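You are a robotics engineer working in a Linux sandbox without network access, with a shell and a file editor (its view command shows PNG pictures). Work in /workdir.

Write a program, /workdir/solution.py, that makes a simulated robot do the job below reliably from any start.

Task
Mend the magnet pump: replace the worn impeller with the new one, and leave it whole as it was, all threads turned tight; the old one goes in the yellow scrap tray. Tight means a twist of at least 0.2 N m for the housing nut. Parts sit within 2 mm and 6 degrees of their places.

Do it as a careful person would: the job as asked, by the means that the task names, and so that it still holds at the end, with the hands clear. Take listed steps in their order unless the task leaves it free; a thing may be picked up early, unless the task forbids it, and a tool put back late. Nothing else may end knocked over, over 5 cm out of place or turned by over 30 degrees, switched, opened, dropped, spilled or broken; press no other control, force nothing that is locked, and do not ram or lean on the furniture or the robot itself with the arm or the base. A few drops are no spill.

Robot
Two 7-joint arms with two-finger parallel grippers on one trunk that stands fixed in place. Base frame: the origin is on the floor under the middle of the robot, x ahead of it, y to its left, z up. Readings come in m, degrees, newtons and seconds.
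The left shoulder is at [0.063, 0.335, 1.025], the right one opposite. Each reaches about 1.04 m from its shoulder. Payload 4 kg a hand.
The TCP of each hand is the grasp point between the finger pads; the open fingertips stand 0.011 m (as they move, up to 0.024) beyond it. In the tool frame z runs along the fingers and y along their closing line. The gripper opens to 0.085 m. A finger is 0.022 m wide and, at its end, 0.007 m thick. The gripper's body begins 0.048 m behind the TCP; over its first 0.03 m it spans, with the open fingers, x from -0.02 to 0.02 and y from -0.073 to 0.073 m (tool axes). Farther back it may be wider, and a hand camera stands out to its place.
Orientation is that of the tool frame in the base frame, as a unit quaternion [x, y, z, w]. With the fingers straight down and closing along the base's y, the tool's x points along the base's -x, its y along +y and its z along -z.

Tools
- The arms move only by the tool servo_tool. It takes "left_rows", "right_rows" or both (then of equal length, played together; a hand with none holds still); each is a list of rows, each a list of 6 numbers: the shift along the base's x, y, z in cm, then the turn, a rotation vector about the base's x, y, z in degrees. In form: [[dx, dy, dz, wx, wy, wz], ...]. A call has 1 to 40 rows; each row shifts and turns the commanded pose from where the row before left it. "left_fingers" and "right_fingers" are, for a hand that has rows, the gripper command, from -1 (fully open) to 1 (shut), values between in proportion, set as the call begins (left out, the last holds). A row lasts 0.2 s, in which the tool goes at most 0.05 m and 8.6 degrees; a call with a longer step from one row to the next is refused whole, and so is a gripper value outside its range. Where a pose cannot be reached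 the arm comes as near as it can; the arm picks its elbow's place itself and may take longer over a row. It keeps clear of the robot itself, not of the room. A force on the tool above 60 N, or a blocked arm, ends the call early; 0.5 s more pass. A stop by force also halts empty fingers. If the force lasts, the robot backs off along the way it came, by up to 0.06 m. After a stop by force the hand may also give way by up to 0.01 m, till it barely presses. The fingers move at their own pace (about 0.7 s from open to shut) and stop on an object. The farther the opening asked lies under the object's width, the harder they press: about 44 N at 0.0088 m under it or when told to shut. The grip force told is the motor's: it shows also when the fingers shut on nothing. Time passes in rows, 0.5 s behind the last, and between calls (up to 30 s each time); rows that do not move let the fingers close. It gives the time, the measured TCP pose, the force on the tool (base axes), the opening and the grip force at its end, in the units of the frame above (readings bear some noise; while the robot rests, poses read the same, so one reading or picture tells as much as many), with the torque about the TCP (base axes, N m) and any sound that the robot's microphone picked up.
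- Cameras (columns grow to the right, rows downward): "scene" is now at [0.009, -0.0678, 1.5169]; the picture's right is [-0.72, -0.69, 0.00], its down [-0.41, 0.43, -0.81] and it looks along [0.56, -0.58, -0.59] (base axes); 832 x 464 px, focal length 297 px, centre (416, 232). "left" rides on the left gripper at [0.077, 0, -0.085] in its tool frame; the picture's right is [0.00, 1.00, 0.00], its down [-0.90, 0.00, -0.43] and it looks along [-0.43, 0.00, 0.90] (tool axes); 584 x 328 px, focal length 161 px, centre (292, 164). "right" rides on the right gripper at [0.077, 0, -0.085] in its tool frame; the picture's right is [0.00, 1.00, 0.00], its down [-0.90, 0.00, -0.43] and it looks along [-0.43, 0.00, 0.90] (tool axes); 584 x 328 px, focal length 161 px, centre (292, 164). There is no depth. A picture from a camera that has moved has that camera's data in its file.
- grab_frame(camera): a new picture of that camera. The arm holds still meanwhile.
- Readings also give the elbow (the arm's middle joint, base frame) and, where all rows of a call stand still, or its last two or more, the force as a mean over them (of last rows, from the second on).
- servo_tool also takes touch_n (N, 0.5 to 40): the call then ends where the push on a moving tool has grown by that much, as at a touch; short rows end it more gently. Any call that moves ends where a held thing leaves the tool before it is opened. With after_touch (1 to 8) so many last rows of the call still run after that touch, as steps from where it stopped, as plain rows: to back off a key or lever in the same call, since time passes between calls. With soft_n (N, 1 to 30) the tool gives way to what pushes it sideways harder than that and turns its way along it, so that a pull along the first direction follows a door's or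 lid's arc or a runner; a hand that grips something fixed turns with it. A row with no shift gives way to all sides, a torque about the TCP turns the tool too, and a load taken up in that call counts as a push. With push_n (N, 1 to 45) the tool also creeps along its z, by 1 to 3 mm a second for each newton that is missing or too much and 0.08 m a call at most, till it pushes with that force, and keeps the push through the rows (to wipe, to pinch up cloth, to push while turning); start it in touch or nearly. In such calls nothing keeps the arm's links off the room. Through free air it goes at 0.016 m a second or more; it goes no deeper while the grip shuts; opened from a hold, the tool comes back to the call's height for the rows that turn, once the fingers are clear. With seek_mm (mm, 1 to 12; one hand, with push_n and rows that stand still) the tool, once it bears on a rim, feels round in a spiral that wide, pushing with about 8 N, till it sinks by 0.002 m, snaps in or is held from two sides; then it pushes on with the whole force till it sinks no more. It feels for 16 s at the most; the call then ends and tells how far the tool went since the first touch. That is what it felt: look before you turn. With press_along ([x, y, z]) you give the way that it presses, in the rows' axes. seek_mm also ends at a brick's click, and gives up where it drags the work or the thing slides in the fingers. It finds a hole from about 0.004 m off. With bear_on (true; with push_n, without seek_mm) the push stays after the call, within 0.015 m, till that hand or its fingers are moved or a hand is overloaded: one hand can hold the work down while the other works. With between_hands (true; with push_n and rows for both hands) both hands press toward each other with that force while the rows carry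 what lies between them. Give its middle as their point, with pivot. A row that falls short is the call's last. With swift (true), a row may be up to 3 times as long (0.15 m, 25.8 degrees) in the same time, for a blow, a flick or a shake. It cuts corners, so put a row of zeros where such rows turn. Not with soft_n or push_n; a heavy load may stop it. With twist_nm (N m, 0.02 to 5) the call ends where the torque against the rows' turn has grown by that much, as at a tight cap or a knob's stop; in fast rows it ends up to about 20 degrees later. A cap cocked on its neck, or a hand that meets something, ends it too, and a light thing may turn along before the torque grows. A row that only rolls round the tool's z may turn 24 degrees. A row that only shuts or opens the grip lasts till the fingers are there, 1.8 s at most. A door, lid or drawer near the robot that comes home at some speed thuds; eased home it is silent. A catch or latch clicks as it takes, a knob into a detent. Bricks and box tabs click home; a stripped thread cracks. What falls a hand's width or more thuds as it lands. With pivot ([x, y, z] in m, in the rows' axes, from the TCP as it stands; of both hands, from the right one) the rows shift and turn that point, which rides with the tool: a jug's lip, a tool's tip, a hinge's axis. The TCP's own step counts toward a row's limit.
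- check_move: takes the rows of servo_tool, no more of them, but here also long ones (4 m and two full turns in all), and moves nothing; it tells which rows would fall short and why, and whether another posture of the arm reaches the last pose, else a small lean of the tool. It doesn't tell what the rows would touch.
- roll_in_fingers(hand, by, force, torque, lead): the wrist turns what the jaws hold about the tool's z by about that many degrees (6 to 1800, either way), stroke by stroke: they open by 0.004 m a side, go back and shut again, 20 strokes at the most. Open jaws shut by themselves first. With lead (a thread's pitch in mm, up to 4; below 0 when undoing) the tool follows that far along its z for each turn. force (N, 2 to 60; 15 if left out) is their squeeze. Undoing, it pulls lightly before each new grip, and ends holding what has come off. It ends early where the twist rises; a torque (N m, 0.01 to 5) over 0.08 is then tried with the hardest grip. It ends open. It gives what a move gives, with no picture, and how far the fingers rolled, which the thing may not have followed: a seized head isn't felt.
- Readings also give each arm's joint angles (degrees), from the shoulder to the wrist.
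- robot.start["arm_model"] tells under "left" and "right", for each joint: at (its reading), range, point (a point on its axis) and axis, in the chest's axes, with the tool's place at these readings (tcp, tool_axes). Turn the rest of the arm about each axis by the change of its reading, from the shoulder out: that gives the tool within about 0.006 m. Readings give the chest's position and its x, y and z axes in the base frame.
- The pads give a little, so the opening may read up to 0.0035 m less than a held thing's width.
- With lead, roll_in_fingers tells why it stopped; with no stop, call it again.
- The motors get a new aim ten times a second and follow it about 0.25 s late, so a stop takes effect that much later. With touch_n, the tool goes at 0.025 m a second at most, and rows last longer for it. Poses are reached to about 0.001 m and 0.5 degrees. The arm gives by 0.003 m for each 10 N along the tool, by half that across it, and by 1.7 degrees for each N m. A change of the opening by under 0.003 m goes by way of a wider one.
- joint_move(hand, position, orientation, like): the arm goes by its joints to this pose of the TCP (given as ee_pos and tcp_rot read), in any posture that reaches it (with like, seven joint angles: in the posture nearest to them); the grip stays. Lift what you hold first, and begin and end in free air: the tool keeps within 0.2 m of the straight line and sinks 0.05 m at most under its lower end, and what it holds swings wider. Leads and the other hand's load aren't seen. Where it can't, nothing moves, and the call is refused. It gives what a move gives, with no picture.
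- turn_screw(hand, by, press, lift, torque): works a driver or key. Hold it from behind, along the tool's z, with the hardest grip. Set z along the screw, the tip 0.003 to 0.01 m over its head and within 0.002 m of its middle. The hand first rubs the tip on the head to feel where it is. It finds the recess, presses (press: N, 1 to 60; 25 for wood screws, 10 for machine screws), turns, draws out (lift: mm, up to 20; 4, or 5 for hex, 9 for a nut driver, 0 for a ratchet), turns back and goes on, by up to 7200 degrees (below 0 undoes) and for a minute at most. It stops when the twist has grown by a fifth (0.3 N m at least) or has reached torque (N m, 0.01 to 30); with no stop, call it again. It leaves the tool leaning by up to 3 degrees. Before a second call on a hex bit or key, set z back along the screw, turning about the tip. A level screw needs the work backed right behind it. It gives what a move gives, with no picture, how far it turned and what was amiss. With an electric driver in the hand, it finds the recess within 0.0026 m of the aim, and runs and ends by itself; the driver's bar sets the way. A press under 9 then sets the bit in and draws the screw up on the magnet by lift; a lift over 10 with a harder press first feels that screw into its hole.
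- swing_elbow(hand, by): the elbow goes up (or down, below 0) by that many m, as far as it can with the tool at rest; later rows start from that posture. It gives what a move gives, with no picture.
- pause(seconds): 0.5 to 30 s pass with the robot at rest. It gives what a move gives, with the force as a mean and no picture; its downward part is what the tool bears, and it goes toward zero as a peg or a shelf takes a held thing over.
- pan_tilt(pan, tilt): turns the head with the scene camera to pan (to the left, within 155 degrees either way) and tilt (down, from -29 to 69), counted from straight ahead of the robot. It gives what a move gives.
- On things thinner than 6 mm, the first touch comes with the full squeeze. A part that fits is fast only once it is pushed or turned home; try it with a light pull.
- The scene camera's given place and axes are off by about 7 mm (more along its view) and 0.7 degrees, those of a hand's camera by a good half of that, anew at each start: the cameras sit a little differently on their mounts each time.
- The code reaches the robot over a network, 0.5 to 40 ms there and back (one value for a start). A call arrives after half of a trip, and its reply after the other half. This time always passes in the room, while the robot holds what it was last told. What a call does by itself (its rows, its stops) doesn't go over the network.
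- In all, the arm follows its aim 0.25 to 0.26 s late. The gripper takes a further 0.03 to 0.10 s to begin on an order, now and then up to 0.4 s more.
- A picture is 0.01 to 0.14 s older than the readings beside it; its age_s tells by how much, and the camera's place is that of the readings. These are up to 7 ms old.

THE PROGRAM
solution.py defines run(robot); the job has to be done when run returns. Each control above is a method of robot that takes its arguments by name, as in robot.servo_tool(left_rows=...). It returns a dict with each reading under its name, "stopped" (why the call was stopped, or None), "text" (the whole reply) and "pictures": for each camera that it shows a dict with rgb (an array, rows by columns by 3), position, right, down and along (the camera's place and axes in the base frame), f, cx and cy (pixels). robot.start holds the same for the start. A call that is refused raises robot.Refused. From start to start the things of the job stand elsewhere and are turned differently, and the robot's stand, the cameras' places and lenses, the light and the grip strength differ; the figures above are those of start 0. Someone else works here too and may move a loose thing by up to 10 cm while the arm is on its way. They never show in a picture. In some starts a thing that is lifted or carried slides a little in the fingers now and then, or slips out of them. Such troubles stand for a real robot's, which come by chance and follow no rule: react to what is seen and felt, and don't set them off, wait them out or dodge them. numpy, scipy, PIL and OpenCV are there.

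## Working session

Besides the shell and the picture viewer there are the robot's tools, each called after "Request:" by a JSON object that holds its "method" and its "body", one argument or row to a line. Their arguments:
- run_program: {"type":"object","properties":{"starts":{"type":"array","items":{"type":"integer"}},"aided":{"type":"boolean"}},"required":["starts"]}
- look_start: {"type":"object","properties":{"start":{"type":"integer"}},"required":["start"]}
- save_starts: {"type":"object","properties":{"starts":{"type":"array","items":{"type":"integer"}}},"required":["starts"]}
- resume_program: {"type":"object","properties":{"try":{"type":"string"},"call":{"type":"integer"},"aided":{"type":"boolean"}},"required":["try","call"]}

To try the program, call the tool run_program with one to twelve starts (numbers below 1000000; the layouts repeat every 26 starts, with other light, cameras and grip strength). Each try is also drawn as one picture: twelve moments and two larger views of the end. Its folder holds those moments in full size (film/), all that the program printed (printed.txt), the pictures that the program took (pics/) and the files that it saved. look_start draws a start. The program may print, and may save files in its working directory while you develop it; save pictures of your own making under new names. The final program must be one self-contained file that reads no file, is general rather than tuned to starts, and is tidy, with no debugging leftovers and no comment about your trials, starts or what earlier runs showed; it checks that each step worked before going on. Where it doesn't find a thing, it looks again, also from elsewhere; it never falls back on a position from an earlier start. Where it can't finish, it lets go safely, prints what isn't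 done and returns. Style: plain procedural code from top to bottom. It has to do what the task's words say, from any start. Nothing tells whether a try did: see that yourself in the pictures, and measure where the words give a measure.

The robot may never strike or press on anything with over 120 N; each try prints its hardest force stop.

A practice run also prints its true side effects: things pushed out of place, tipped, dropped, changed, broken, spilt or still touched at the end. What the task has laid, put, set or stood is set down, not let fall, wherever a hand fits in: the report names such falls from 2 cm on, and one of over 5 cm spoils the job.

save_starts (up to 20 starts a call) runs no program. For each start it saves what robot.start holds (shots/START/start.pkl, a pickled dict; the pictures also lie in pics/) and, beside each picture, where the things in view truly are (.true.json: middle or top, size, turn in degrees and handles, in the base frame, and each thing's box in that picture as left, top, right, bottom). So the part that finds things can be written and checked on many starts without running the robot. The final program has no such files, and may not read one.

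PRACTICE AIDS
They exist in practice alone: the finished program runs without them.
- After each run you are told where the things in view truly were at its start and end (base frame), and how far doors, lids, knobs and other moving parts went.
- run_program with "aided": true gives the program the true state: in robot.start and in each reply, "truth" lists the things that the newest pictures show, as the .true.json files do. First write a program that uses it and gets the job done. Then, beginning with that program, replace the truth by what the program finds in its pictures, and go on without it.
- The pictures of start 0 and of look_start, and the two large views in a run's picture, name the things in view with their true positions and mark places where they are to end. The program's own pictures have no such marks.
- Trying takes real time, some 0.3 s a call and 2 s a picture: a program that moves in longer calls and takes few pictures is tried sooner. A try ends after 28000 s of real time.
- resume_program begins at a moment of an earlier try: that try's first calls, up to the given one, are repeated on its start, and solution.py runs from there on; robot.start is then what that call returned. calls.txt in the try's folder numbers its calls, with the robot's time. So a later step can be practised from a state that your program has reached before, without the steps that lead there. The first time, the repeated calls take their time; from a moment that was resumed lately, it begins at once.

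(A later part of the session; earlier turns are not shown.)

View /tmp/m.png

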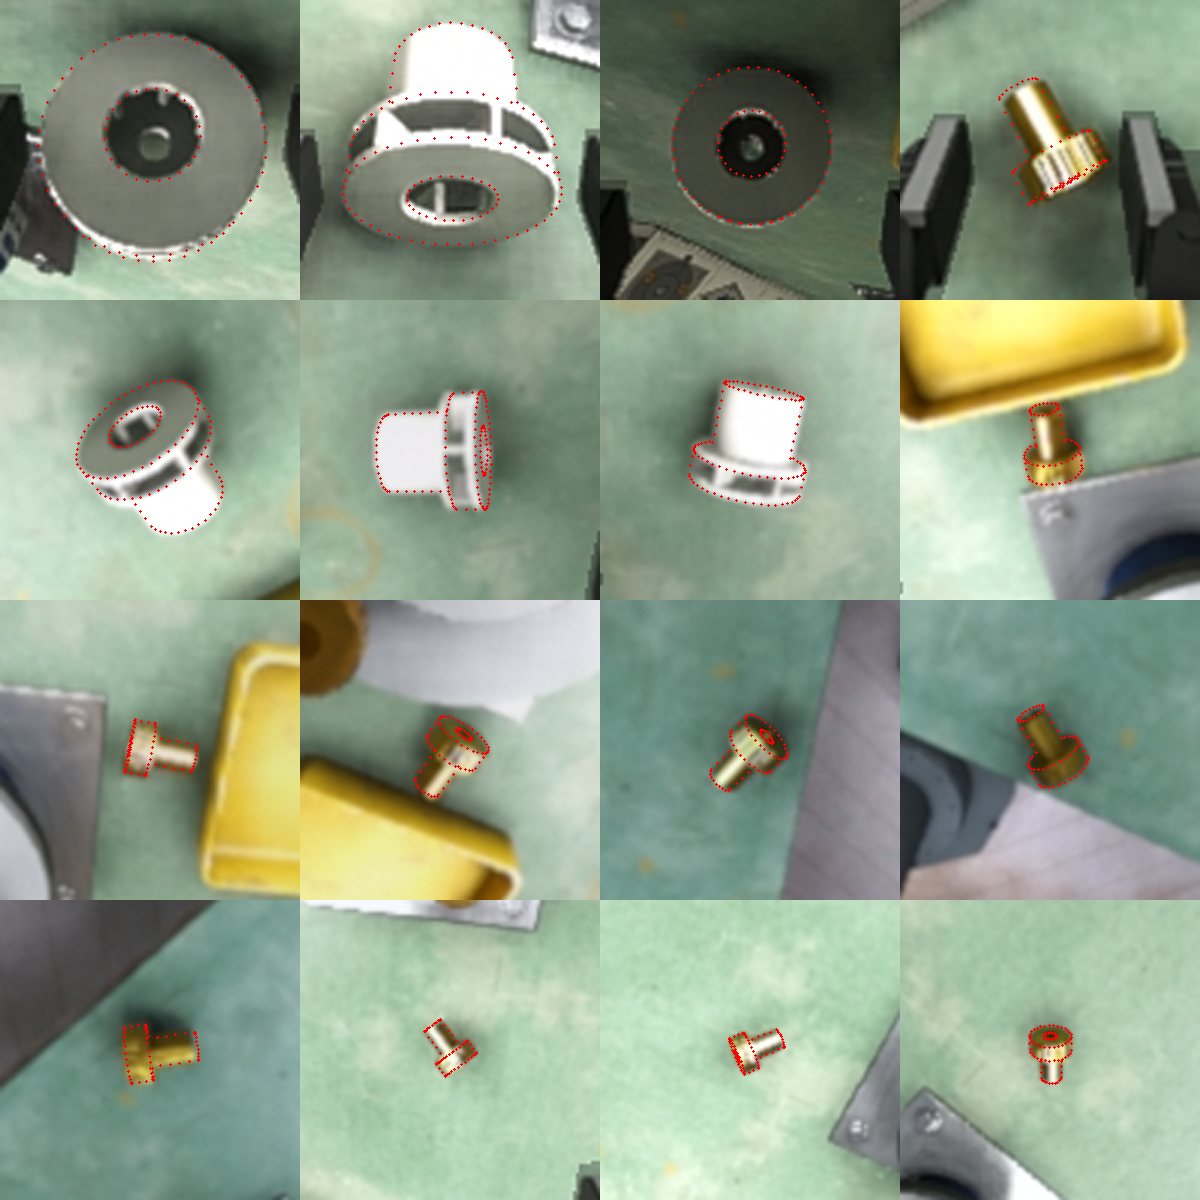

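```bash
cd /workdir && wc -l src/*.py && cat src/a_vision.py
```

```text
  619 src/a_vision.py
  214 src/b_space.py
  170 src/c_motion.py
  491 src/d_job.py
   32 src/x_drop.py
   24 src/x_handle.py
   25 src/x_tight.py
   40 src/x_toss.py
   32 src/z_debug.py
 1647 total
"""Replace the impeller of the magnet pump, with the right arm and its hand camera.

Lengths are in m and angles in degrees. A pose is a place, tilts about x and y, and a turn about z.
A part's place is the middle of its foot. The hand frame has its origin at the TCP and its z back
along the fingers; the fingers close along its y and the camera looks toward its +x.
"""
from contextlib import suppress

import cv2
import numpy as np
from scipy import ndimage
from scipy.optimize import least_squares
from scipy.spatial.transform import Rotation as Rot

# ---------------------------------------------------------------- dimensions

BENCH_GUESS = 0.725
SHOULDER = np.array([0.06, -0.33, 1.025])
WRIST_TO_TCP = 0.3095
WRIST_REACH = (0.3, 0.722)
LEAST_LEAN, MOST_LEAN = -25, 66
CAMERA_IN_HAND = np.array([-0.077, 0.0, 0.085])
DOWN = Rot.from_quat([0, 1, 0, 0])
UP = np.array([0.0, 0.0, 1.0])
WIDE_OPEN = 0.085
LEAST_HOLD = 0.007
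STILL = [np.zeros(6)]

STUDS = [0.05 * np.array([np.cos(a), np.sin(a), 0]) for a in np.radians([0, 110, -110])]
NUTS = ['first nut', 'second nut', 'third nut']
PALE = ['new impeller', 'housing', 'plate']
PITCH = 0.001
THREAD = 0.0065
STROKE = 192
# The twists asked of a nut, one after the other where the fingers slip on it first.
TIGHT = (0.37, 0.37, 0.35, 0.33, 0.3, 0.3, 0.28, 0.28)
NUT_FREE = 0.033
# Heights over the bench of the feet of the fitted parts, and of the pins that guide them.
SEAT = {'impeller': 0.032, 'housing': 0.060, 'nut': 0.066}
PIN_TIP = {'impeller': 0.0645, 'housing': 0.075, 'nut': 0.075}
# Offsets in the hand's axes at which a part is tried on its pins.
PROBES = 0.001 * np.array([(0, 0, 0), (1.2, 0, 0), (-1.2, 0, 0), (0, 0, 0), (0, 1.2, 0), (0, -1.2, 0), (2.4, 0, 0),
                           (-2.4, 0, 0), (0, 0, 0), (1.4, 1.4, 0), (-1.4, 1.4, 0), (-1.4, -1.4, 0), (1.4, -1.4, 0)])
PLATE_HALF = np.array([0.068, 0.068])
TRAY_HALF = np.array([0.065, 0.055])
TRAY_HEIGHT = 0.03
TRAY_FLOOR = 0.004
HOUSING_HEIGHT = 0.056
LYING_TILT = 75
SWELL = 0.0001
GOOD_MARK = 0.5

# A shape has rings (x, y, z, radius) that show as edges. Cylinders (x, y, radius, foot, top) hide
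# them and make up its bulk. It is gripped round its waist, with the TCP at grasp over its foot.
NUT = {
    'rings': [(0, 0, 0.029, 0.0119), (0, 0, 0.029, 0.0037), (0, 0, 0.020, 0.0119), (0, 0, 0.0, 0.006)],
    'bulk': [(0, 0, 0.0119, 0.020, 0.029), (0, 0, 0.006, 0.0, 0.020)],
    'waist': 0.023, 'grasp': 0.0425, 'width': 0.0245, 'open': 0.042, 'radius': 0.013, 'size': 0.032,
}
IMPELLER = {
    'rings': [(0, 0, 0.044, 0.026), (0, 0, 0.044, 0.011), (0, 0, 0.032, 0.026), (0, 0, 0.0, 0.018)],
    'bulk': [(0, 0, 0.026, 0.032, 0.044), (0, 0, 0.018, 0.0, 0.032)],
    'waist': 0.038, 'grasp': 0.053, 'width': 0.052, 'open': 0.068, 'radius': 0.026, 'size': 0.055,
}
HOUSING = {
    'rings': [(0, 0, 0.006, 0.061), (0, 0, 0.023, 0.034), (0, 0, 0.056, 0.012), (0, 0, 0.056, 0.008)]
    + [(x, y, 0.006, 0.0035) for x, y, _ in STUDS],
    'bulk': [(0, 0, 0.061, 0.0, 0.006), (0, 0, 0.034, 0.006, 0.023), (0, 0, 0.012, 0.023, 0.056)]
    + [(x, 0, 0.0075, 0.008, 0.023) for x in (-0.04, -0.05, -0.06, -0.07)],
    'waist': 0.045, 'grasp': 0.053, 'width': 0.0235, 'open': 0.045, 'radius': 0.077, 'size': 0.1,
}
PUMP = {
    'rings': HOUSING['rings'][:4] + [(x, y, z + 0.006, r) for x, y, _ in STUDS for _, _, z, r in NUT['rings'][:2]],
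    'bulk': HOUSING['bulk']
    + [(x, y, r, a + 0.006, b + 0.006) for x, y, _ in STUDS for _, _, r, a, b in NUT['bulk']],
    'waist': 0.0,
}
PUMP_BODY = {'bulk': [(0, 0, 0.034, -0.055, -0.008), (0, 0, 0.061, -0.008, 0.0)]}
SHAPES = {'nut': NUT, 'impeller': IMPELLER, 'housing': HOUSING}

# The bench map: its corner, its cells' size and their number along x and y.
MAP_CORNER = np.array([0.40, -0.85])
MAP_CELL = 0.004
MAP_SIZE = (175, 290)
MAP = MAP_CORNER + np.moveaxis(np.indices(MAP_SIZE), 0, -1) * MAP_CELL

# What the robot has read and found out so far.
S = {}


# ---------------------------------------------------------------- poses

def axes_of(pose):
    return Rot.from_rotvec([pose[3], pose[4], 0], degrees=True) * Rot.from_euler('z', pose[5], degrees=True)


def pose_of(place, axes):
    turn = nearest_angle(2 * np.degrees(np.arctan2(*axes.as_quat()[2:])), 0)
    return np.r_[place, (axes * Rot.from_euler('z', -turn, degrees=True)).as_rotvec(degrees=True)[:2], turn]


def posed(points, pose):
    return axes_of(pose).apply(points) + pose[:3]


def compose(outer, inner):
    return pose_of(posed(inner[:3], outer), axes_of(outer) * axes_of(inner))


def inverse(pose):
    return pose_of(-axes_of(pose).inv().apply(pose[:3]), axes_of(pose).inv())


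def raised(pose, by):
    return pose + np.r_[0, 0, by, 0, 0, 0]


def backed(pose, by):
    """The pose, drawn back along its own z."""
    return np.r_[posed(by * UP, pose), pose[3:]]


def tilt_of(pose):
    return np.hypot(pose[3], pose[4])


def is_level(pose):
    """Whether a pose is exactly upright or upside down."""
    return abs(nearest_angle(tilt_of(pose), 0, 180)) < 0.01


def angle_between(a, b):
    """The angle between the z axes of two poses."""
    return np.degrees(np.arccos(np.clip(axes_of(a).apply(UP) @ axes_of(b).apply(UP), -1, 1)))


def apart(a, b):
    return np.hypot(a[0] - b[0], a[1] - b[1])


def heading(angle):
    return np.array([np.cos(np.radians(angle)), np.sin(np.radians(angle)), 0 * angle])


def nearest_angle(angle, to, period=360):
    return to + (angle - to + period / 2) % period - period / 2


# ---------------------------------------------------------------- shapes

def kind_of(name):
    return name.split()[-1]


def shape_of(name):
    return SHAPES[kind_of(name)]


def centred(shape):
    """The shape without what lies off its axis."""
    return dict(shape, **{key: [item for item in shape[key] if item[:2] == (0, 0)] for key in ('rings', 'bulk')})


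def blocks_of(shape, grow=0.0):
    """Points on the rims of each cylinder of a shape."""
    circle = np.array([heading(angle) for angle in range(0, 360, 20)])
    return np.array([np.vstack([circle * (radius + grow) + [x, y, z] for z in (foot - grow, top + grow)])
                     for x, y, radius, foot, top in shape['bulk']])


def outline(shape, grow=0.0):
    return np.vstack(blocks_of(shape, grow))


def box_corners(half, foot, top):
    return np.array([(i * half[0], j * half[1], z) for i in (-1, 1) for j in (-1, 1) for z in (foot, top)])


def gripper_boxes(width):
    """The fingers, their links and the palm as boxes in the hand frame, each a grid of points."""
    inner, tip = width / 2, -0.0245 + 1.7 * width ** 2
    spans = [(0.011, inner, inner + 0.008, tip, 0.02),
             (0.013, inner + 0.006, inner + 0.018, tip + 0.02, 0.03),
             (0.019, inner + 0.006, inner + 0.032, tip + 0.045, 0.05),
             (0.02, 0, 0.073, 0.048, 0.06)]
    return [np.array([(x, side * y, z) for x in (-half, 0, half) for y in np.linspace(y0, y1, 4) for z in (z0, z1)])
            for half, y0, y1, z0, z1 in spans for side in (-1, 1)]


def known_things(but=None):
    """What stands on the bench as (name, convex blocks of points), the lowest first."""
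    things = [('plate', [posed(box_corners(PLATE_HALF, -SEAT['housing'], -0.048), S['pump'])]),
              ('tray', [posed(box_corners(TRAY_HALF + 0.004, -TRAY_FLOOR, TRAY_HEIGHT), S['tray'])]),
              ('body', [posed(block, S['pump']) for block in blocks_of(PUMP_BODY)])]
    return things + [(name, [posed(block, pose) for block in blocks_of(shape_of(name), 0.002)])
                     for name, pose in S['parts'].items() if name not in (but, S['held'], *S['lost'])]


# ---------------------------------------------------------------- vision

def camera(view, mount=None):
    """The place and axes of a view's camera, corrected for the way it really sits on the hand."""
    mount = S['mount'] if mount is None else mount
    return view['eye'] + view['axes'] @ mount[:3], view['axes'] @ cv2.Rodrigues(mount[3:])[0]


def project(view, points, mount=None):
    eye, axes = camera(view, mount)
    d = (points - eye) @ axes
    return d[..., :2] / np.maximum(d[..., 2:], 1e-3) * view['f'] + view['centre']


def silhouette(view, blocks):
    """The pixels of a view that convex blocks of points cover."""
    covered = np.zeros(view['rgb'].shape[:2], np.uint8)
    for block in blocks:
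        pixels = np.clip(project(view, block), -3000, 3000)
        cv2.fillConvexPoly(covered, cv2.convexHull(np.round(pixels).astype(np.int32)), 1)
    return covered > 0


def in_frame(view, pose):
    """The view, with its camera given in the frame of a pose."""
    return dict(view, eye=posed(view['eye'], inverse(pose)), axes=axes_of(pose).inv().as_matrix() @ view['axes'])


def in_hand_frame(view):
    return dict(in_frame(view, view['hand']), eye=CAMERA_IN_HAND)


def unhidden(view, blocks):
    """The pixels of a view that these blocks of points in the hand frame leave free."""
    return np.pad(~silhouette(in_hand_frame(view), blocks)[3:-3, 3:-3], 3).astype(np.uint8)


def sample(image, pixels, how=cv2.INTER_LINEAR):
    pixels = np.clip(pixels, -10, 5000).astype(np.float32)
    return cv2.remap(image, pixels[..., 0], pixels[..., 1], how)


def level_grid(corner, size, cell):
    return corner + np.moveaxis(np.indices(size), 0, -1) * cell


def from_above(view, grid, z):
    """The view redrawn on a level grid, and where it is valid."""
    pixels = project(view, np.dstack([grid, np.full(grid.shape[:2], z)]))
    return sample(view['rgb'], pixels), sample(view['free'], pixels, cv2.INTER_NEAREST) > 0


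def ring_votes(views, grid, z, radius):
    """For each cell, how well the edges follow a level ring round it: about 1 for a whole ring."""
    cell = grid[1, 0, 0] - grid[0, 0, 0]
    n = int(radius / cell) + 3
    x, y = np.indices((2 * n + 1, 2 * n + 1)) - n
    ring = np.exp(-0.5 * (np.hypot(x, y) - radius / cell) ** 2 / 0.6)
    ring, angle = (ring / ring.sum()).astype(np.float32), np.arctan2(y, x).astype(np.float32)
    along, across, seen = np.zeros((3,) + grid.shape[:2], np.float32)
    for view in views:
        image, valid = from_above(view, grid, z)
        valid = ndimage.binary_erosion(valid)
        gx, gy = (cv2.Sobel(image, cv2.CV_32F, a, 1 - a) / 8 for a in (0, 1))
        weight = valid / ((gx ** 2 + gy ** 2).sum(2) + 60)
        along += (gx ** 2 - gy ** 2).sum(2) * weight
        across += (2 * gx * gy).sum(2) * weight
        seen += valid
    votes = cv2.filter2D(along, -1, ring * np.cos(2 * angle)) + cv2.filter2D(across, -1, ring * np.sin(2 * angle))
    return votes / np.maximum(cv2.filter2D(seen, -1, ring), 0.8)


def scan(view, shape, z, middle, reach, cell):
    """Likely places of an upright shape with its foot at height z, the likeliest first."""
    rings = centred(shape)['rings']
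    half = reach + rings[0][3]
    grid = level_grid(np.array(middle[:2]) - half, (int(2 * half / cell) + 1,) * 2, cell)
    score = np.mean([ring_votes([view], grid, z + h, r) for _, _, h, r in rings], axis=0)
    near = np.linalg.norm(grid - middle[:2], axis=2) <= reach
    peaks = np.argwhere((score == ndimage.maximum_filter(score, 7)) & near)
    peaks = sorted(map(tuple, peaks), key=lambda peak: -score[peak])[:3]
    return [(score[peak], np.append(grid[peak], z)) for peak in peaks]


def scan_turn(views, shape, pose, trust=0.0):
    """The pose, turned about its axis to where the rings off that axis fit best, and how well they do.
    Small turns are given a start of trust."""
    views, grid = [in_frame(view, pose) for view in views], level_grid(np.full(2, -0.07), (141, 141), 0.001)
    rings = {ring[2:] for ring in shape['rings'] if ring[:2] != (0, 0)}
    score = ndimage.maximum_filter(np.mean([ring_votes(views, grid, h, r) for h, r in rings], axis=0), 3)
    turns = np.arange(-180, 180)
    spots = np.array([Rot.from_euler('z', turns[:, None], degrees=True).apply(stud) for stud in STUDS])
    votes = sample(score, (spots[..., 1::-1] + 0.07) / 0.001).mean(0) + trust * (np.abs(turns) <= 20)
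    return pose + np.r_[0, 0, 0, 0, 0, turns[votes.argmax()]], votes.max()


def hidden(eye, points, cylinders):
    """Which points the cylinders hide from an eye."""
    out, ray = np.zeros(len(points), bool), eye - points
    for x, y, radius, foot, top in cylinders:
        ends = np.array([[foot + 0.0003], [top - 0.0003]])
        t0, t1 = np.sort(np.clip((ends - points[:, 2]) / ray[:, 2], 0, 1), axis=0)
        start = points[:, :2] - [x, y]
        t = np.clip(-(start * ray[:, :2]).sum(1) / (ray[:, :2] ** 2).sum(1), t0, t1)
        out |= (t1 > t0) & (np.linalg.norm(start + t[:, None] * ray[:, :2], axis=1) < radius - 0.00005)
    return out


def find_edges(view, pixels, normals, window):
    """How far along each normal the best edge lies, and whether there is one."""
    steps = np.arange(-window - 0.5, window + 0.51, 0.25)
    colours = sample(view['rgb'], pixels[:, None] + normals[:, None] * steps[None, :, None], cv2.INTER_CUBIC)
    slope, steps = np.linalg.norm(colours[:, 4:] - colours[:, :-4], axis=2), steps[2:-2]
    a, b, c = slope[:, :-2], slope[:, 1:-1], slope[:, 2:]
    peaks = b * ((b >= a) & (b > c)) * np.exp(-0.5 * (steps[1:-1] / window) ** 2)
    best = np.arange(len(pixels)), peaks.argmax(1)
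    offset = steps[1:-1][best[1]] + 0.125 * (a - c)[best] / np.minimum((a - 2 * b + c)[best], -1e-6)
    return np.clip(offset, -window, window), (peaks[best] > 0) & (b[best] > 10)


def edges_of(shape, eye):
    """Points on a shape's rings and on the flanks of its cylinders as seen from an eye in its frame,
    with the outward way, the way along the edge and the number of the ring or cylinder for each."""
    edges = []
    for k, (x, y, z, radius) in enumerate(shape['rings']):
        for angle in np.linspace(0, 360, int(14 + 1300 * radius), endpoint=False):
            edges.append([x, y, z, radius, angle, 0, k])
    for k, (_, _, radius, foot, top) in enumerate(centred(shape)['bulk']):
        half = np.degrees(np.arccos(min(radius / np.hypot(eye[0], eye[1]), 1)))
        steps = int(250 * (top - foot) * np.hypot(eye[0], eye[1]) / np.linalg.norm(eye)) * (half > 30)
        for z in np.linspace(foot, top, steps + 2)[1:-1]:
            edges += [[0, 0, z, radius, np.degrees(np.arctan2(eye[1], eye[0])) + side, 1, len(shape['rings']) + k]
                      for side in (-half, half)]
    edges = np.array(edges)
    outward = heading(edges[:, 4]).T
    along = np.where(edges[:, 5:6] > 0, UP, np.cross(UP, outward))
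    return edges[:, :3] + edges[:, 3:4] * outward, outward, along, edges[:, 6].astype(int)


def fit(views, shape, pose, leeway, windows=(3, 2, 1.5), calibrate=False):
    """Fit a shape's edges to those in the views.

    Its waist may shift along and turn about x, y and z by about the six figures of leeway. Gives
    the pose, the share of the edge points in sight that was found, and how many are in sight. With
    calibrate the camera's mount is fitted too.
    """
    waist, axes = shape['waist'] * UP, axes_of(pose).as_matrix()
    swells = [SWELL] * (len(shape['rings']) + len(centred(shape)['bulk']))
    spread = np.r_[leeway[:3], np.radians(leeway[3:]), [0.01 * calibrate] * 6, swells]
    free = spread > 0

    def unpack(step):
        x = np.zeros(len(spread))
        x[free] = step * spread[free]
        turned = cv2.Rodrigues(x[3:6])[0] @ axes
        return pose[:3] + x[:3] + (axes - turned) @ waist, turned, S['mount'] + x[6:12], x[12:, None]

    def misfit(step, matches):
        foot, turned, mount, swell = unpack(step)
        gaps = [((project(view, (points + outward * swell[which]) @ turned.T + foot, mount) - at) * normals).sum(1)
                for view, points, outward, which, at, normals in matches]
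        return np.concatenate(gaps + [0.3 * step])

    step = np.zeros(free.sum())
    for window in windows:
        foot, turned, mount, swell = unpack(step)
        matches, in_sight = [], 0
        for view in views:
            eye = (camera(view, mount)[0] - foot) @ turned
            points, outward, along, which = edges_of(shape, eye)
            world = (points + outward * swell[which]) @ turned.T + foot
            pixels = project(view, world, mount)
            tangent = project(view, world + 1e-4 * along @ turned.T, mount) - pixels
            normals = tangent[:, ::-1] * [1, -1] / np.linalg.norm(tangent, axis=1)[:, None].clip(1e-9)
            offset, found = find_edges(view, pixels, normals, window)
            visible = sample(view['free'], pixels[None], cv2.INTER_NEAREST)[0] > 0
            visible &= ~hidden(eye, points, shape['bulk'])
            at = pixels + normals * offset[:, None]
            matches.append((view, *(item[visible & found] for item in (points, outward, which, at, normals))))
            in_sight += visible.sum()
        step = least_squares(misfit, step, args=(matches,), loss='soft_l1', f_scale=window / 6, max_nfev=12).x
    foot, turned, mount, _ = unpack(step)
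    if calibrate:
        S['mount'] = mount
    on_edge = (np.abs(misfit(step, matches)[:-len(step)]) < 0.6).sum()
    return pose_of(foot, Rot.from_matrix(turned)), on_edge / max(in_sight, 0.3 * len(points)), in_sight


def greenness(rgb):
    red, green, blue = np.moveaxis(np.log(rgb + 8), -1, 0)
    return np.minimum(green - (red + blue) / 2, 2 * (green - red) + 0.06)


def is_bench(rgb):
    return greenness(cv2.GaussianBlur(rgb, (0, 0), 0.8)) > 0.42 * S['greenness']


def is_yellow(rgb):
    red, green, blue = np.moveaxis(rgb, -1, 0)
    return (green - blue > 0.2 * green + 5) & (red > 0.97 * green) & (green > 0.72 * red)


def colour_signs(name, rgb):
    """1 where the colour is that of a part (pale, brown or brassy), 0 where it may be in shade or glare, else -1."""
    red, green, blue = np.moveaxis(rgb, -1, 0)
    if name in PALE:
        possible = (rgb.min(-1) > 0.75 * rgb.max(-1)) & (rgb.min(-1) > 45) & ~is_bench(rgb)
        sure = rgb.min(-1) > (70 if name == 'housing' else 90)
    else:
        possible = (red - blue > 0.25 * red + 5) & (red > 0.95 * green)
        sure = (green - blue < 0.66 * (red - blue)) | (name in NUTS)
    return np.where(possible & sure, 1.0, np.where(possible | (np.minimum(red, green) > 240), 0.0, -1.0))


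def with_signs(view, name):
    """The view with a sign for each pixel: 1 where it shows the part, below 0 where it does not, and
    0 where that colour may be something else's."""
    eye, axes = camera(view)
    rows, columns = np.indices(view['free'].shape)
    rays = np.dstack([(np.dstack([columns, rows]) - view['centre']) / view['f'], np.ones(rows.shape)]) @ axes.T
    ground = eye + rays * (S['bench'] - eye[2]) / np.minimum(rays[..., 2:], -1e-6)
    alike = sample(1.0 * ~S['barred'], (ground[..., 1::-1] - MAP_CORNER[::-1]) / MAP_CELL) < 0.5
    covered = np.zeros(alike.shape, bool)
    others = PALE + ['body'] * (name == 'housing') if name in PALE else NUTS + ['worn impeller'] + ['tray'] * (name in NUTS)
    for other, blocks in known_things(but=name):
        pixels = silhouette(view, blocks)
        covered |= pixels
        alike[pixels] = other in others
    signs = colour_signs(name, view['rgb'])
    return dict(view, signs=np.where(signs > 0, ~alike, signs * np.where(covered, 0.3, 1)) * view['free'])


def support(views, points):
    """For a grid of points, how well the views' signs agree that they lie in the part: up to 1."""
    total, seen = np.zeros((2,) + points.shape[:2])
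    for view in views:
        pixels = project(view, points)
        total += sample(view['signs'], pixels)
        seen += sample(view['free'], pixels, cv2.INTER_NEAREST)
    return total / np.maximum(seen, min(len(views), 2))


def colour_share(views, z, test):
    """For each cell of the bench map, the share of the views in which its colour passes the test,
    and whether any view shows it."""
    passed, seen = np.zeros((2,) + MAP_SIZE)
    for view in views:
        image, valid = from_above(view, MAP, z)
        passed += test(image) & valid
        seen += valid
    return passed / np.maximum(seen, 1), seen > 0


def in_box(points, pose, half):
    c, s, _ = heading(pose[5])
    return (np.abs((points - pose[:2]) @ [[c, -s], [s, c]]) <= half).all(-1)


def distances(place):
    return np.linalg.norm(MAP - place[:2], axis=2)


def tray_in(views):
    """The pose of the yellow tray's floor, if the views show it."""
    yellow, seen = colour_share(views, S['bench'] + TRAY_HEIGHT, is_yellow)
    points = level_grid(np.full(2, -26 * MAP_CELL), (53, 53), MAP_CELL)
    best = (0.5, None)
    for turn in range(0, 180, 6):
        inner, box, outer = (in_box(points, np.r_[0, 0, 0, 0, 0, turn], TRAY_HALF + grow) for grow in (-0.016, 0, 0.014))
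        shares = []
        for area in (box, box & ~inner, outer & ~box):
            kernel = area / area.sum()
            shares.append(cv2.filter2D(yellow, -1, kernel) / np.maximum(cv2.filter2D(seen * 1.0, -1, kernel), 0.7))
        score = (shares[0] + shares[1]) / 2 - shares[2]
        peak = np.array(np.unravel_index(score.argmax(), MAP_SIZE))
        if score.max() > best[0]:
            best = (score.max(), np.r_[MAP_CORNER + peak * MAP_CELL, S['bench'] + TRAY_FLOOR, 0, 0, turn])
    log('tray', *best) #D
    return best[1]


def pump_in(views):
    """The rough pose of the closed pump, from the view that shows it best; None if none does."""
    best = (1.0, None)
    for view in views:
        for score, place in scan(view, PUMP, S['bench'] + SEAT['housing'], MAP.mean((0, 1)), 0.5, 0.002):
            pose, votes = scan_turn([view], PUMP, np.r_[place, 0, 0, 0])
            if score + votes > best[0]:
                best = (score + votes, pose)
    return best[1]


def fit_pump_and_mount(views, far_views, rough):
    """Fit the pump's pose together with the camera's mount, from views all round the pump."""
    seen = [project(view, scan(view, PUMP, rough[2], rough, 0.03, 0.001)[0][1] + 0.025 * UP) for view in views]

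    def misfit(x):
        mount, point = S['mount'] + np.r_[x[:3], 0, 0, 0], rough[:3] + np.r_[x[3:], 0.025]
        return np.concatenate([project(view, point, mount) - at for view, at in zip(views, seen)] + [100 * x[:3]])

    x = least_squares(misfit, np.zeros(5), x_scale=0.001, loss='soft_l1').x
    S['mount'] = S['mount'] + np.r_[x[:3], 0, 0, 0]
    leeway = (0.01, 0.01, 0.01, 0, 0, 3)
    pose = fit(views, PUMP, rough + np.r_[x[3:], 0, 0, 0, 0], leeway, (6, 4, 3, 2), calibrate=True)[0]
    return fit(views + far_views, PUMP, pose, leeway, (3, 2, 1.5, 1.5), calibrate=True)[:2]


def blobs_in(views, name, near, reach):
    """Places within reach of another where the views agree on a lump of the part's colour, best first."""
    views, radius = [with_signs(view, name) for view in views], shape_of(name)['radius']
    levels, blur = np.arange(0.004, 0.14, MAP_CELL), min(radius / 3, 0.012) / MAP_CELL
    volume = np.dstack([support(views, np.dstack([MAP, np.full(MAP_SIZE, S['bench'] + z)])) for z in levels])
    lump = ndimage.gaussian_filter(volume, blur, mode='constant')
    highest = ndimage.maximum_filter(height_map(name, strange=False), int(2 * radius / MAP_CELL)) + 1.5 * radius + 0.01
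    outside = (distances(near) > reach) | (distances(SHOULDER) > 0.92) | S['barred']
    lump[(levels > highest[..., None]) | outside[..., None]] = -1
    around = ndimage.uniform_filter(volume, (int(5 * radius / MAP_CELL),) * 2 + (1,))
    score = lump - np.maximum(around, -0.3) - (0.4 * distances(near) + 2 * np.maximum(distances(SHOULDER) - 0.8, 0))[..., None]
    peaks = np.argwhere((lump == ndimage.maximum_filter(lump, 11)) & (lump > 0.1))
    peaks = sorted(map(tuple, peaks), key=lambda peak: -score[peak])
    log('  blobs', name, [(*np.round(MAP[p[:2]], 3).tolist(), round(float(levels[p[2]]), 3), round(float(lump[p]), 2), round(float(score[p]), 2)) for p in peaks[:4]]) #D
    return [np.append(MAP[peak[:2]], S['bench'] + levels[peak[2]]) for peak in peaks]


def lump_signs(view, size):
    return np.minimum(view['signs'], 0.3 * view['signs'])


def edge_signs(view, size):
    """Up to 1 near edges that border on the part's colour; near is about so many pixels."""
    slope = np.sqrt(sum((cv2.Sobel(view['rgb'], cv2.CV_32F, a, 1 - a) ** 2).sum(2) for a in (0, 1))) / 8
    edges = slope / (slope + 12) * ndimage.binary_dilation(view['signs'] >= 0) * ndimage.binary_erosion(view['free'])
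    return cv2.GaussianBlur(ndimage.maximum_filter(edges, int(size) | 1), (0, 0), size / 3)


def rough_poses(views, shape, place):
    """Poses near a place in which a shape lies in the lump that the views show, with its rings on
    edges. The best come first."""
    cell, slack = 0.001 + shape['rings'][0][3] / 16, np.array([8, 8, 11])
    inside = outline(shape, -0.5 * cell)
    rims = np.vstack([[heading(angle) * radius + z * UP for angle in np.arange(0, 360, 0.25 / radius)]
                      for _, _, z, radius in shape['rings']])
    middle = inside.mean(0)
    half = int(np.linalg.norm(rims - middle, axis=1).max() / cell) + 2 + slack
    cube = place + (np.moveaxis(np.indices(2 * half + 1), 0, -1) - half) * cell
    volumes = []
    for signs in (lump_signs, edge_signs):
        marked = [dict(view, signs=signs(view, cell * view['f'] / np.linalg.norm(view['eye'] - place))) for view in views]
        volume = support(marked, cube.reshape(len(cube), -1, 3)).reshape(cube.shape[:3])
        volume[cube[..., 2] < S['bench'] - cell] = -2
        volumes.append(np.lib.stride_tricks.sliding_window_view(volume.astype(np.float32), 2 * slack + 1))
    found = []
    for tilt in [*range(0, 180, 12), 179]:
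        for way in np.arange(0, 360, 360 / (1 + int(30 * np.sin(np.radians(tilt))))):
            pose = np.r_[0, 0, 0, tilt * heading(way)]
            score = sum(shifted[tuple((np.round(posed(points - middle, pose) / cell).astype(int) + half - slack).T)].mean(0)
                        for shifted, points in zip(volumes, (inside, rims)))
            shift = (np.array(np.unravel_index(score.argmax(), score.shape)) - slack) * cell
            found.append((score.max(), np.r_[place + shift - posed(middle, pose), pose[3:]]))
    poses = []
    for _, pose in sorted(found, key=lambda pair: -pair[0]):
        if all(angle_between(pose, other) > 20 for other in poses):
            poses.append(pose)
    return poses


def refit(views, name, pose, leeway, windows=(5, 3, 2, 1.5)):
    """As fit for a part on the bench, with a mark up to 1 for how well its edges and colour agree."""
    shape = shape_of(name)
    top = posed(outline(shape), pose)[:, 2].max() + 0.005
    over = [block for other, blocks in known_things(but=name) for block in blocks
            if block[:, 2].max() > top and other != 'tray']
    views = [dict(view, free=view['free'] * ~silhouette(view, over)) for view in views]
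    pose, quality, in_sight = fit(views, centred(shape), pose, leeway, windows)
    if shape is HOUSING:
        pose = scan_turn(views, shape, pose, 0.1 * (len(views) == 1))[0]
        pose, quality, in_sight = fit(views, shape, pose, (*leeway[:5], 2))
    views = [dict(view, signs=1.0 * (colour_signs(name, view['rgb']) >= 0) * view['free']) for view in views]
    colour = support(views, posed(outline(centred(shape), -0.002), pose)[None]).mean()
    sunk = S['bench'] - 0.002 - posed(outline(shape), pose)[:, 2].min()
    log('    refit', name, pose, quality, colour, sunk) #D
    return pose, quality - max(0.85 - colour, 0) - 30 * max(sunk, 0), in_sight


def pose_in(views, name, place):
    """The pose of a part that stands or lies in any way near a place, or None."""
    shape, signed = shape_of(name), [with_signs(view, name) for view in views]
    poses = [pose for pose in (seat_of(name), S['parts'].get(name, S['tray'])) if apart(pose, place) < shape['size']]
    # Seen from above, a lump seems to reach down to the bench, so the part may be higher.
    for lump in blobs_in(views, name, place, 0.05)[:2]:
        poses += rough_poses(signed, centred(shape), lump + shape['size'] / 4 * UP)[:8]
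    for kept in (4, 1):
        fits = [refit(views, name, pose, (0.003, 0.003, 0.003, 8, 8, 8)) for pose in poses]
        fits = sorted(fits, key=lambda found: (0.4 - found[1]) * np.sqrt(found[2]))[:kept]
        poses = [found[0] for found in fits]
    log('  pose', name, *(fits[0] if fits else ())) #D
    return poses[0] if fits and fits[0][1] > GOOD_MARK + 0.08 else None


def grip_in(view, shape, grip):
    """The pose of the held part, from a view in the hand frame and its pose as last known.

    One view hardly tells a shift across the fingers from one along them, so the part is taken to
    slide the way its weight pulls; a change that is within the camera's error is taken for none.
    """
    down = axes_of(view['hand']).inv().apply(-UP) * [1, 0, 1]
    leeway = (0.0001 + 0.003 * abs(down[0]), 0.0001, 0.003, 0.3, 3, 3 * (shape is HOUSING))
    fits = []
    for slide in (0, 0.003, 0.006, 0.009):
        pose = fit([view], centred(shape), grip + np.r_[slide * down, 0, 0, 0], leeway, (4, 3, 2))[0]
        if shape is HOUSING:
            pose = scan_turn([view], shape, pose, 1)[0]
        fits.append(fit([view], shape, pose, leeway, (2, 1.5)))
    pose, quality, _ = max(fits, key=lambda found: found[1])
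    log('  grip', (compose(inverse(grip), pose)) * [1000, 1000, 1000, 1, 1, 1], quality) #D
    if quality < GOOD_MARK - 0.1:
        return grip
    if shape is HOUSING or angle_between(pose, grip) > 3:
        return pose
    shift = posed(shape['waist'] * UP, pose) - posed(shape['waist'] * UP, grip)
    return grip + np.r_[shift, 0, 0, 0] * (np.linalg.norm(shift) > 0.002)
```

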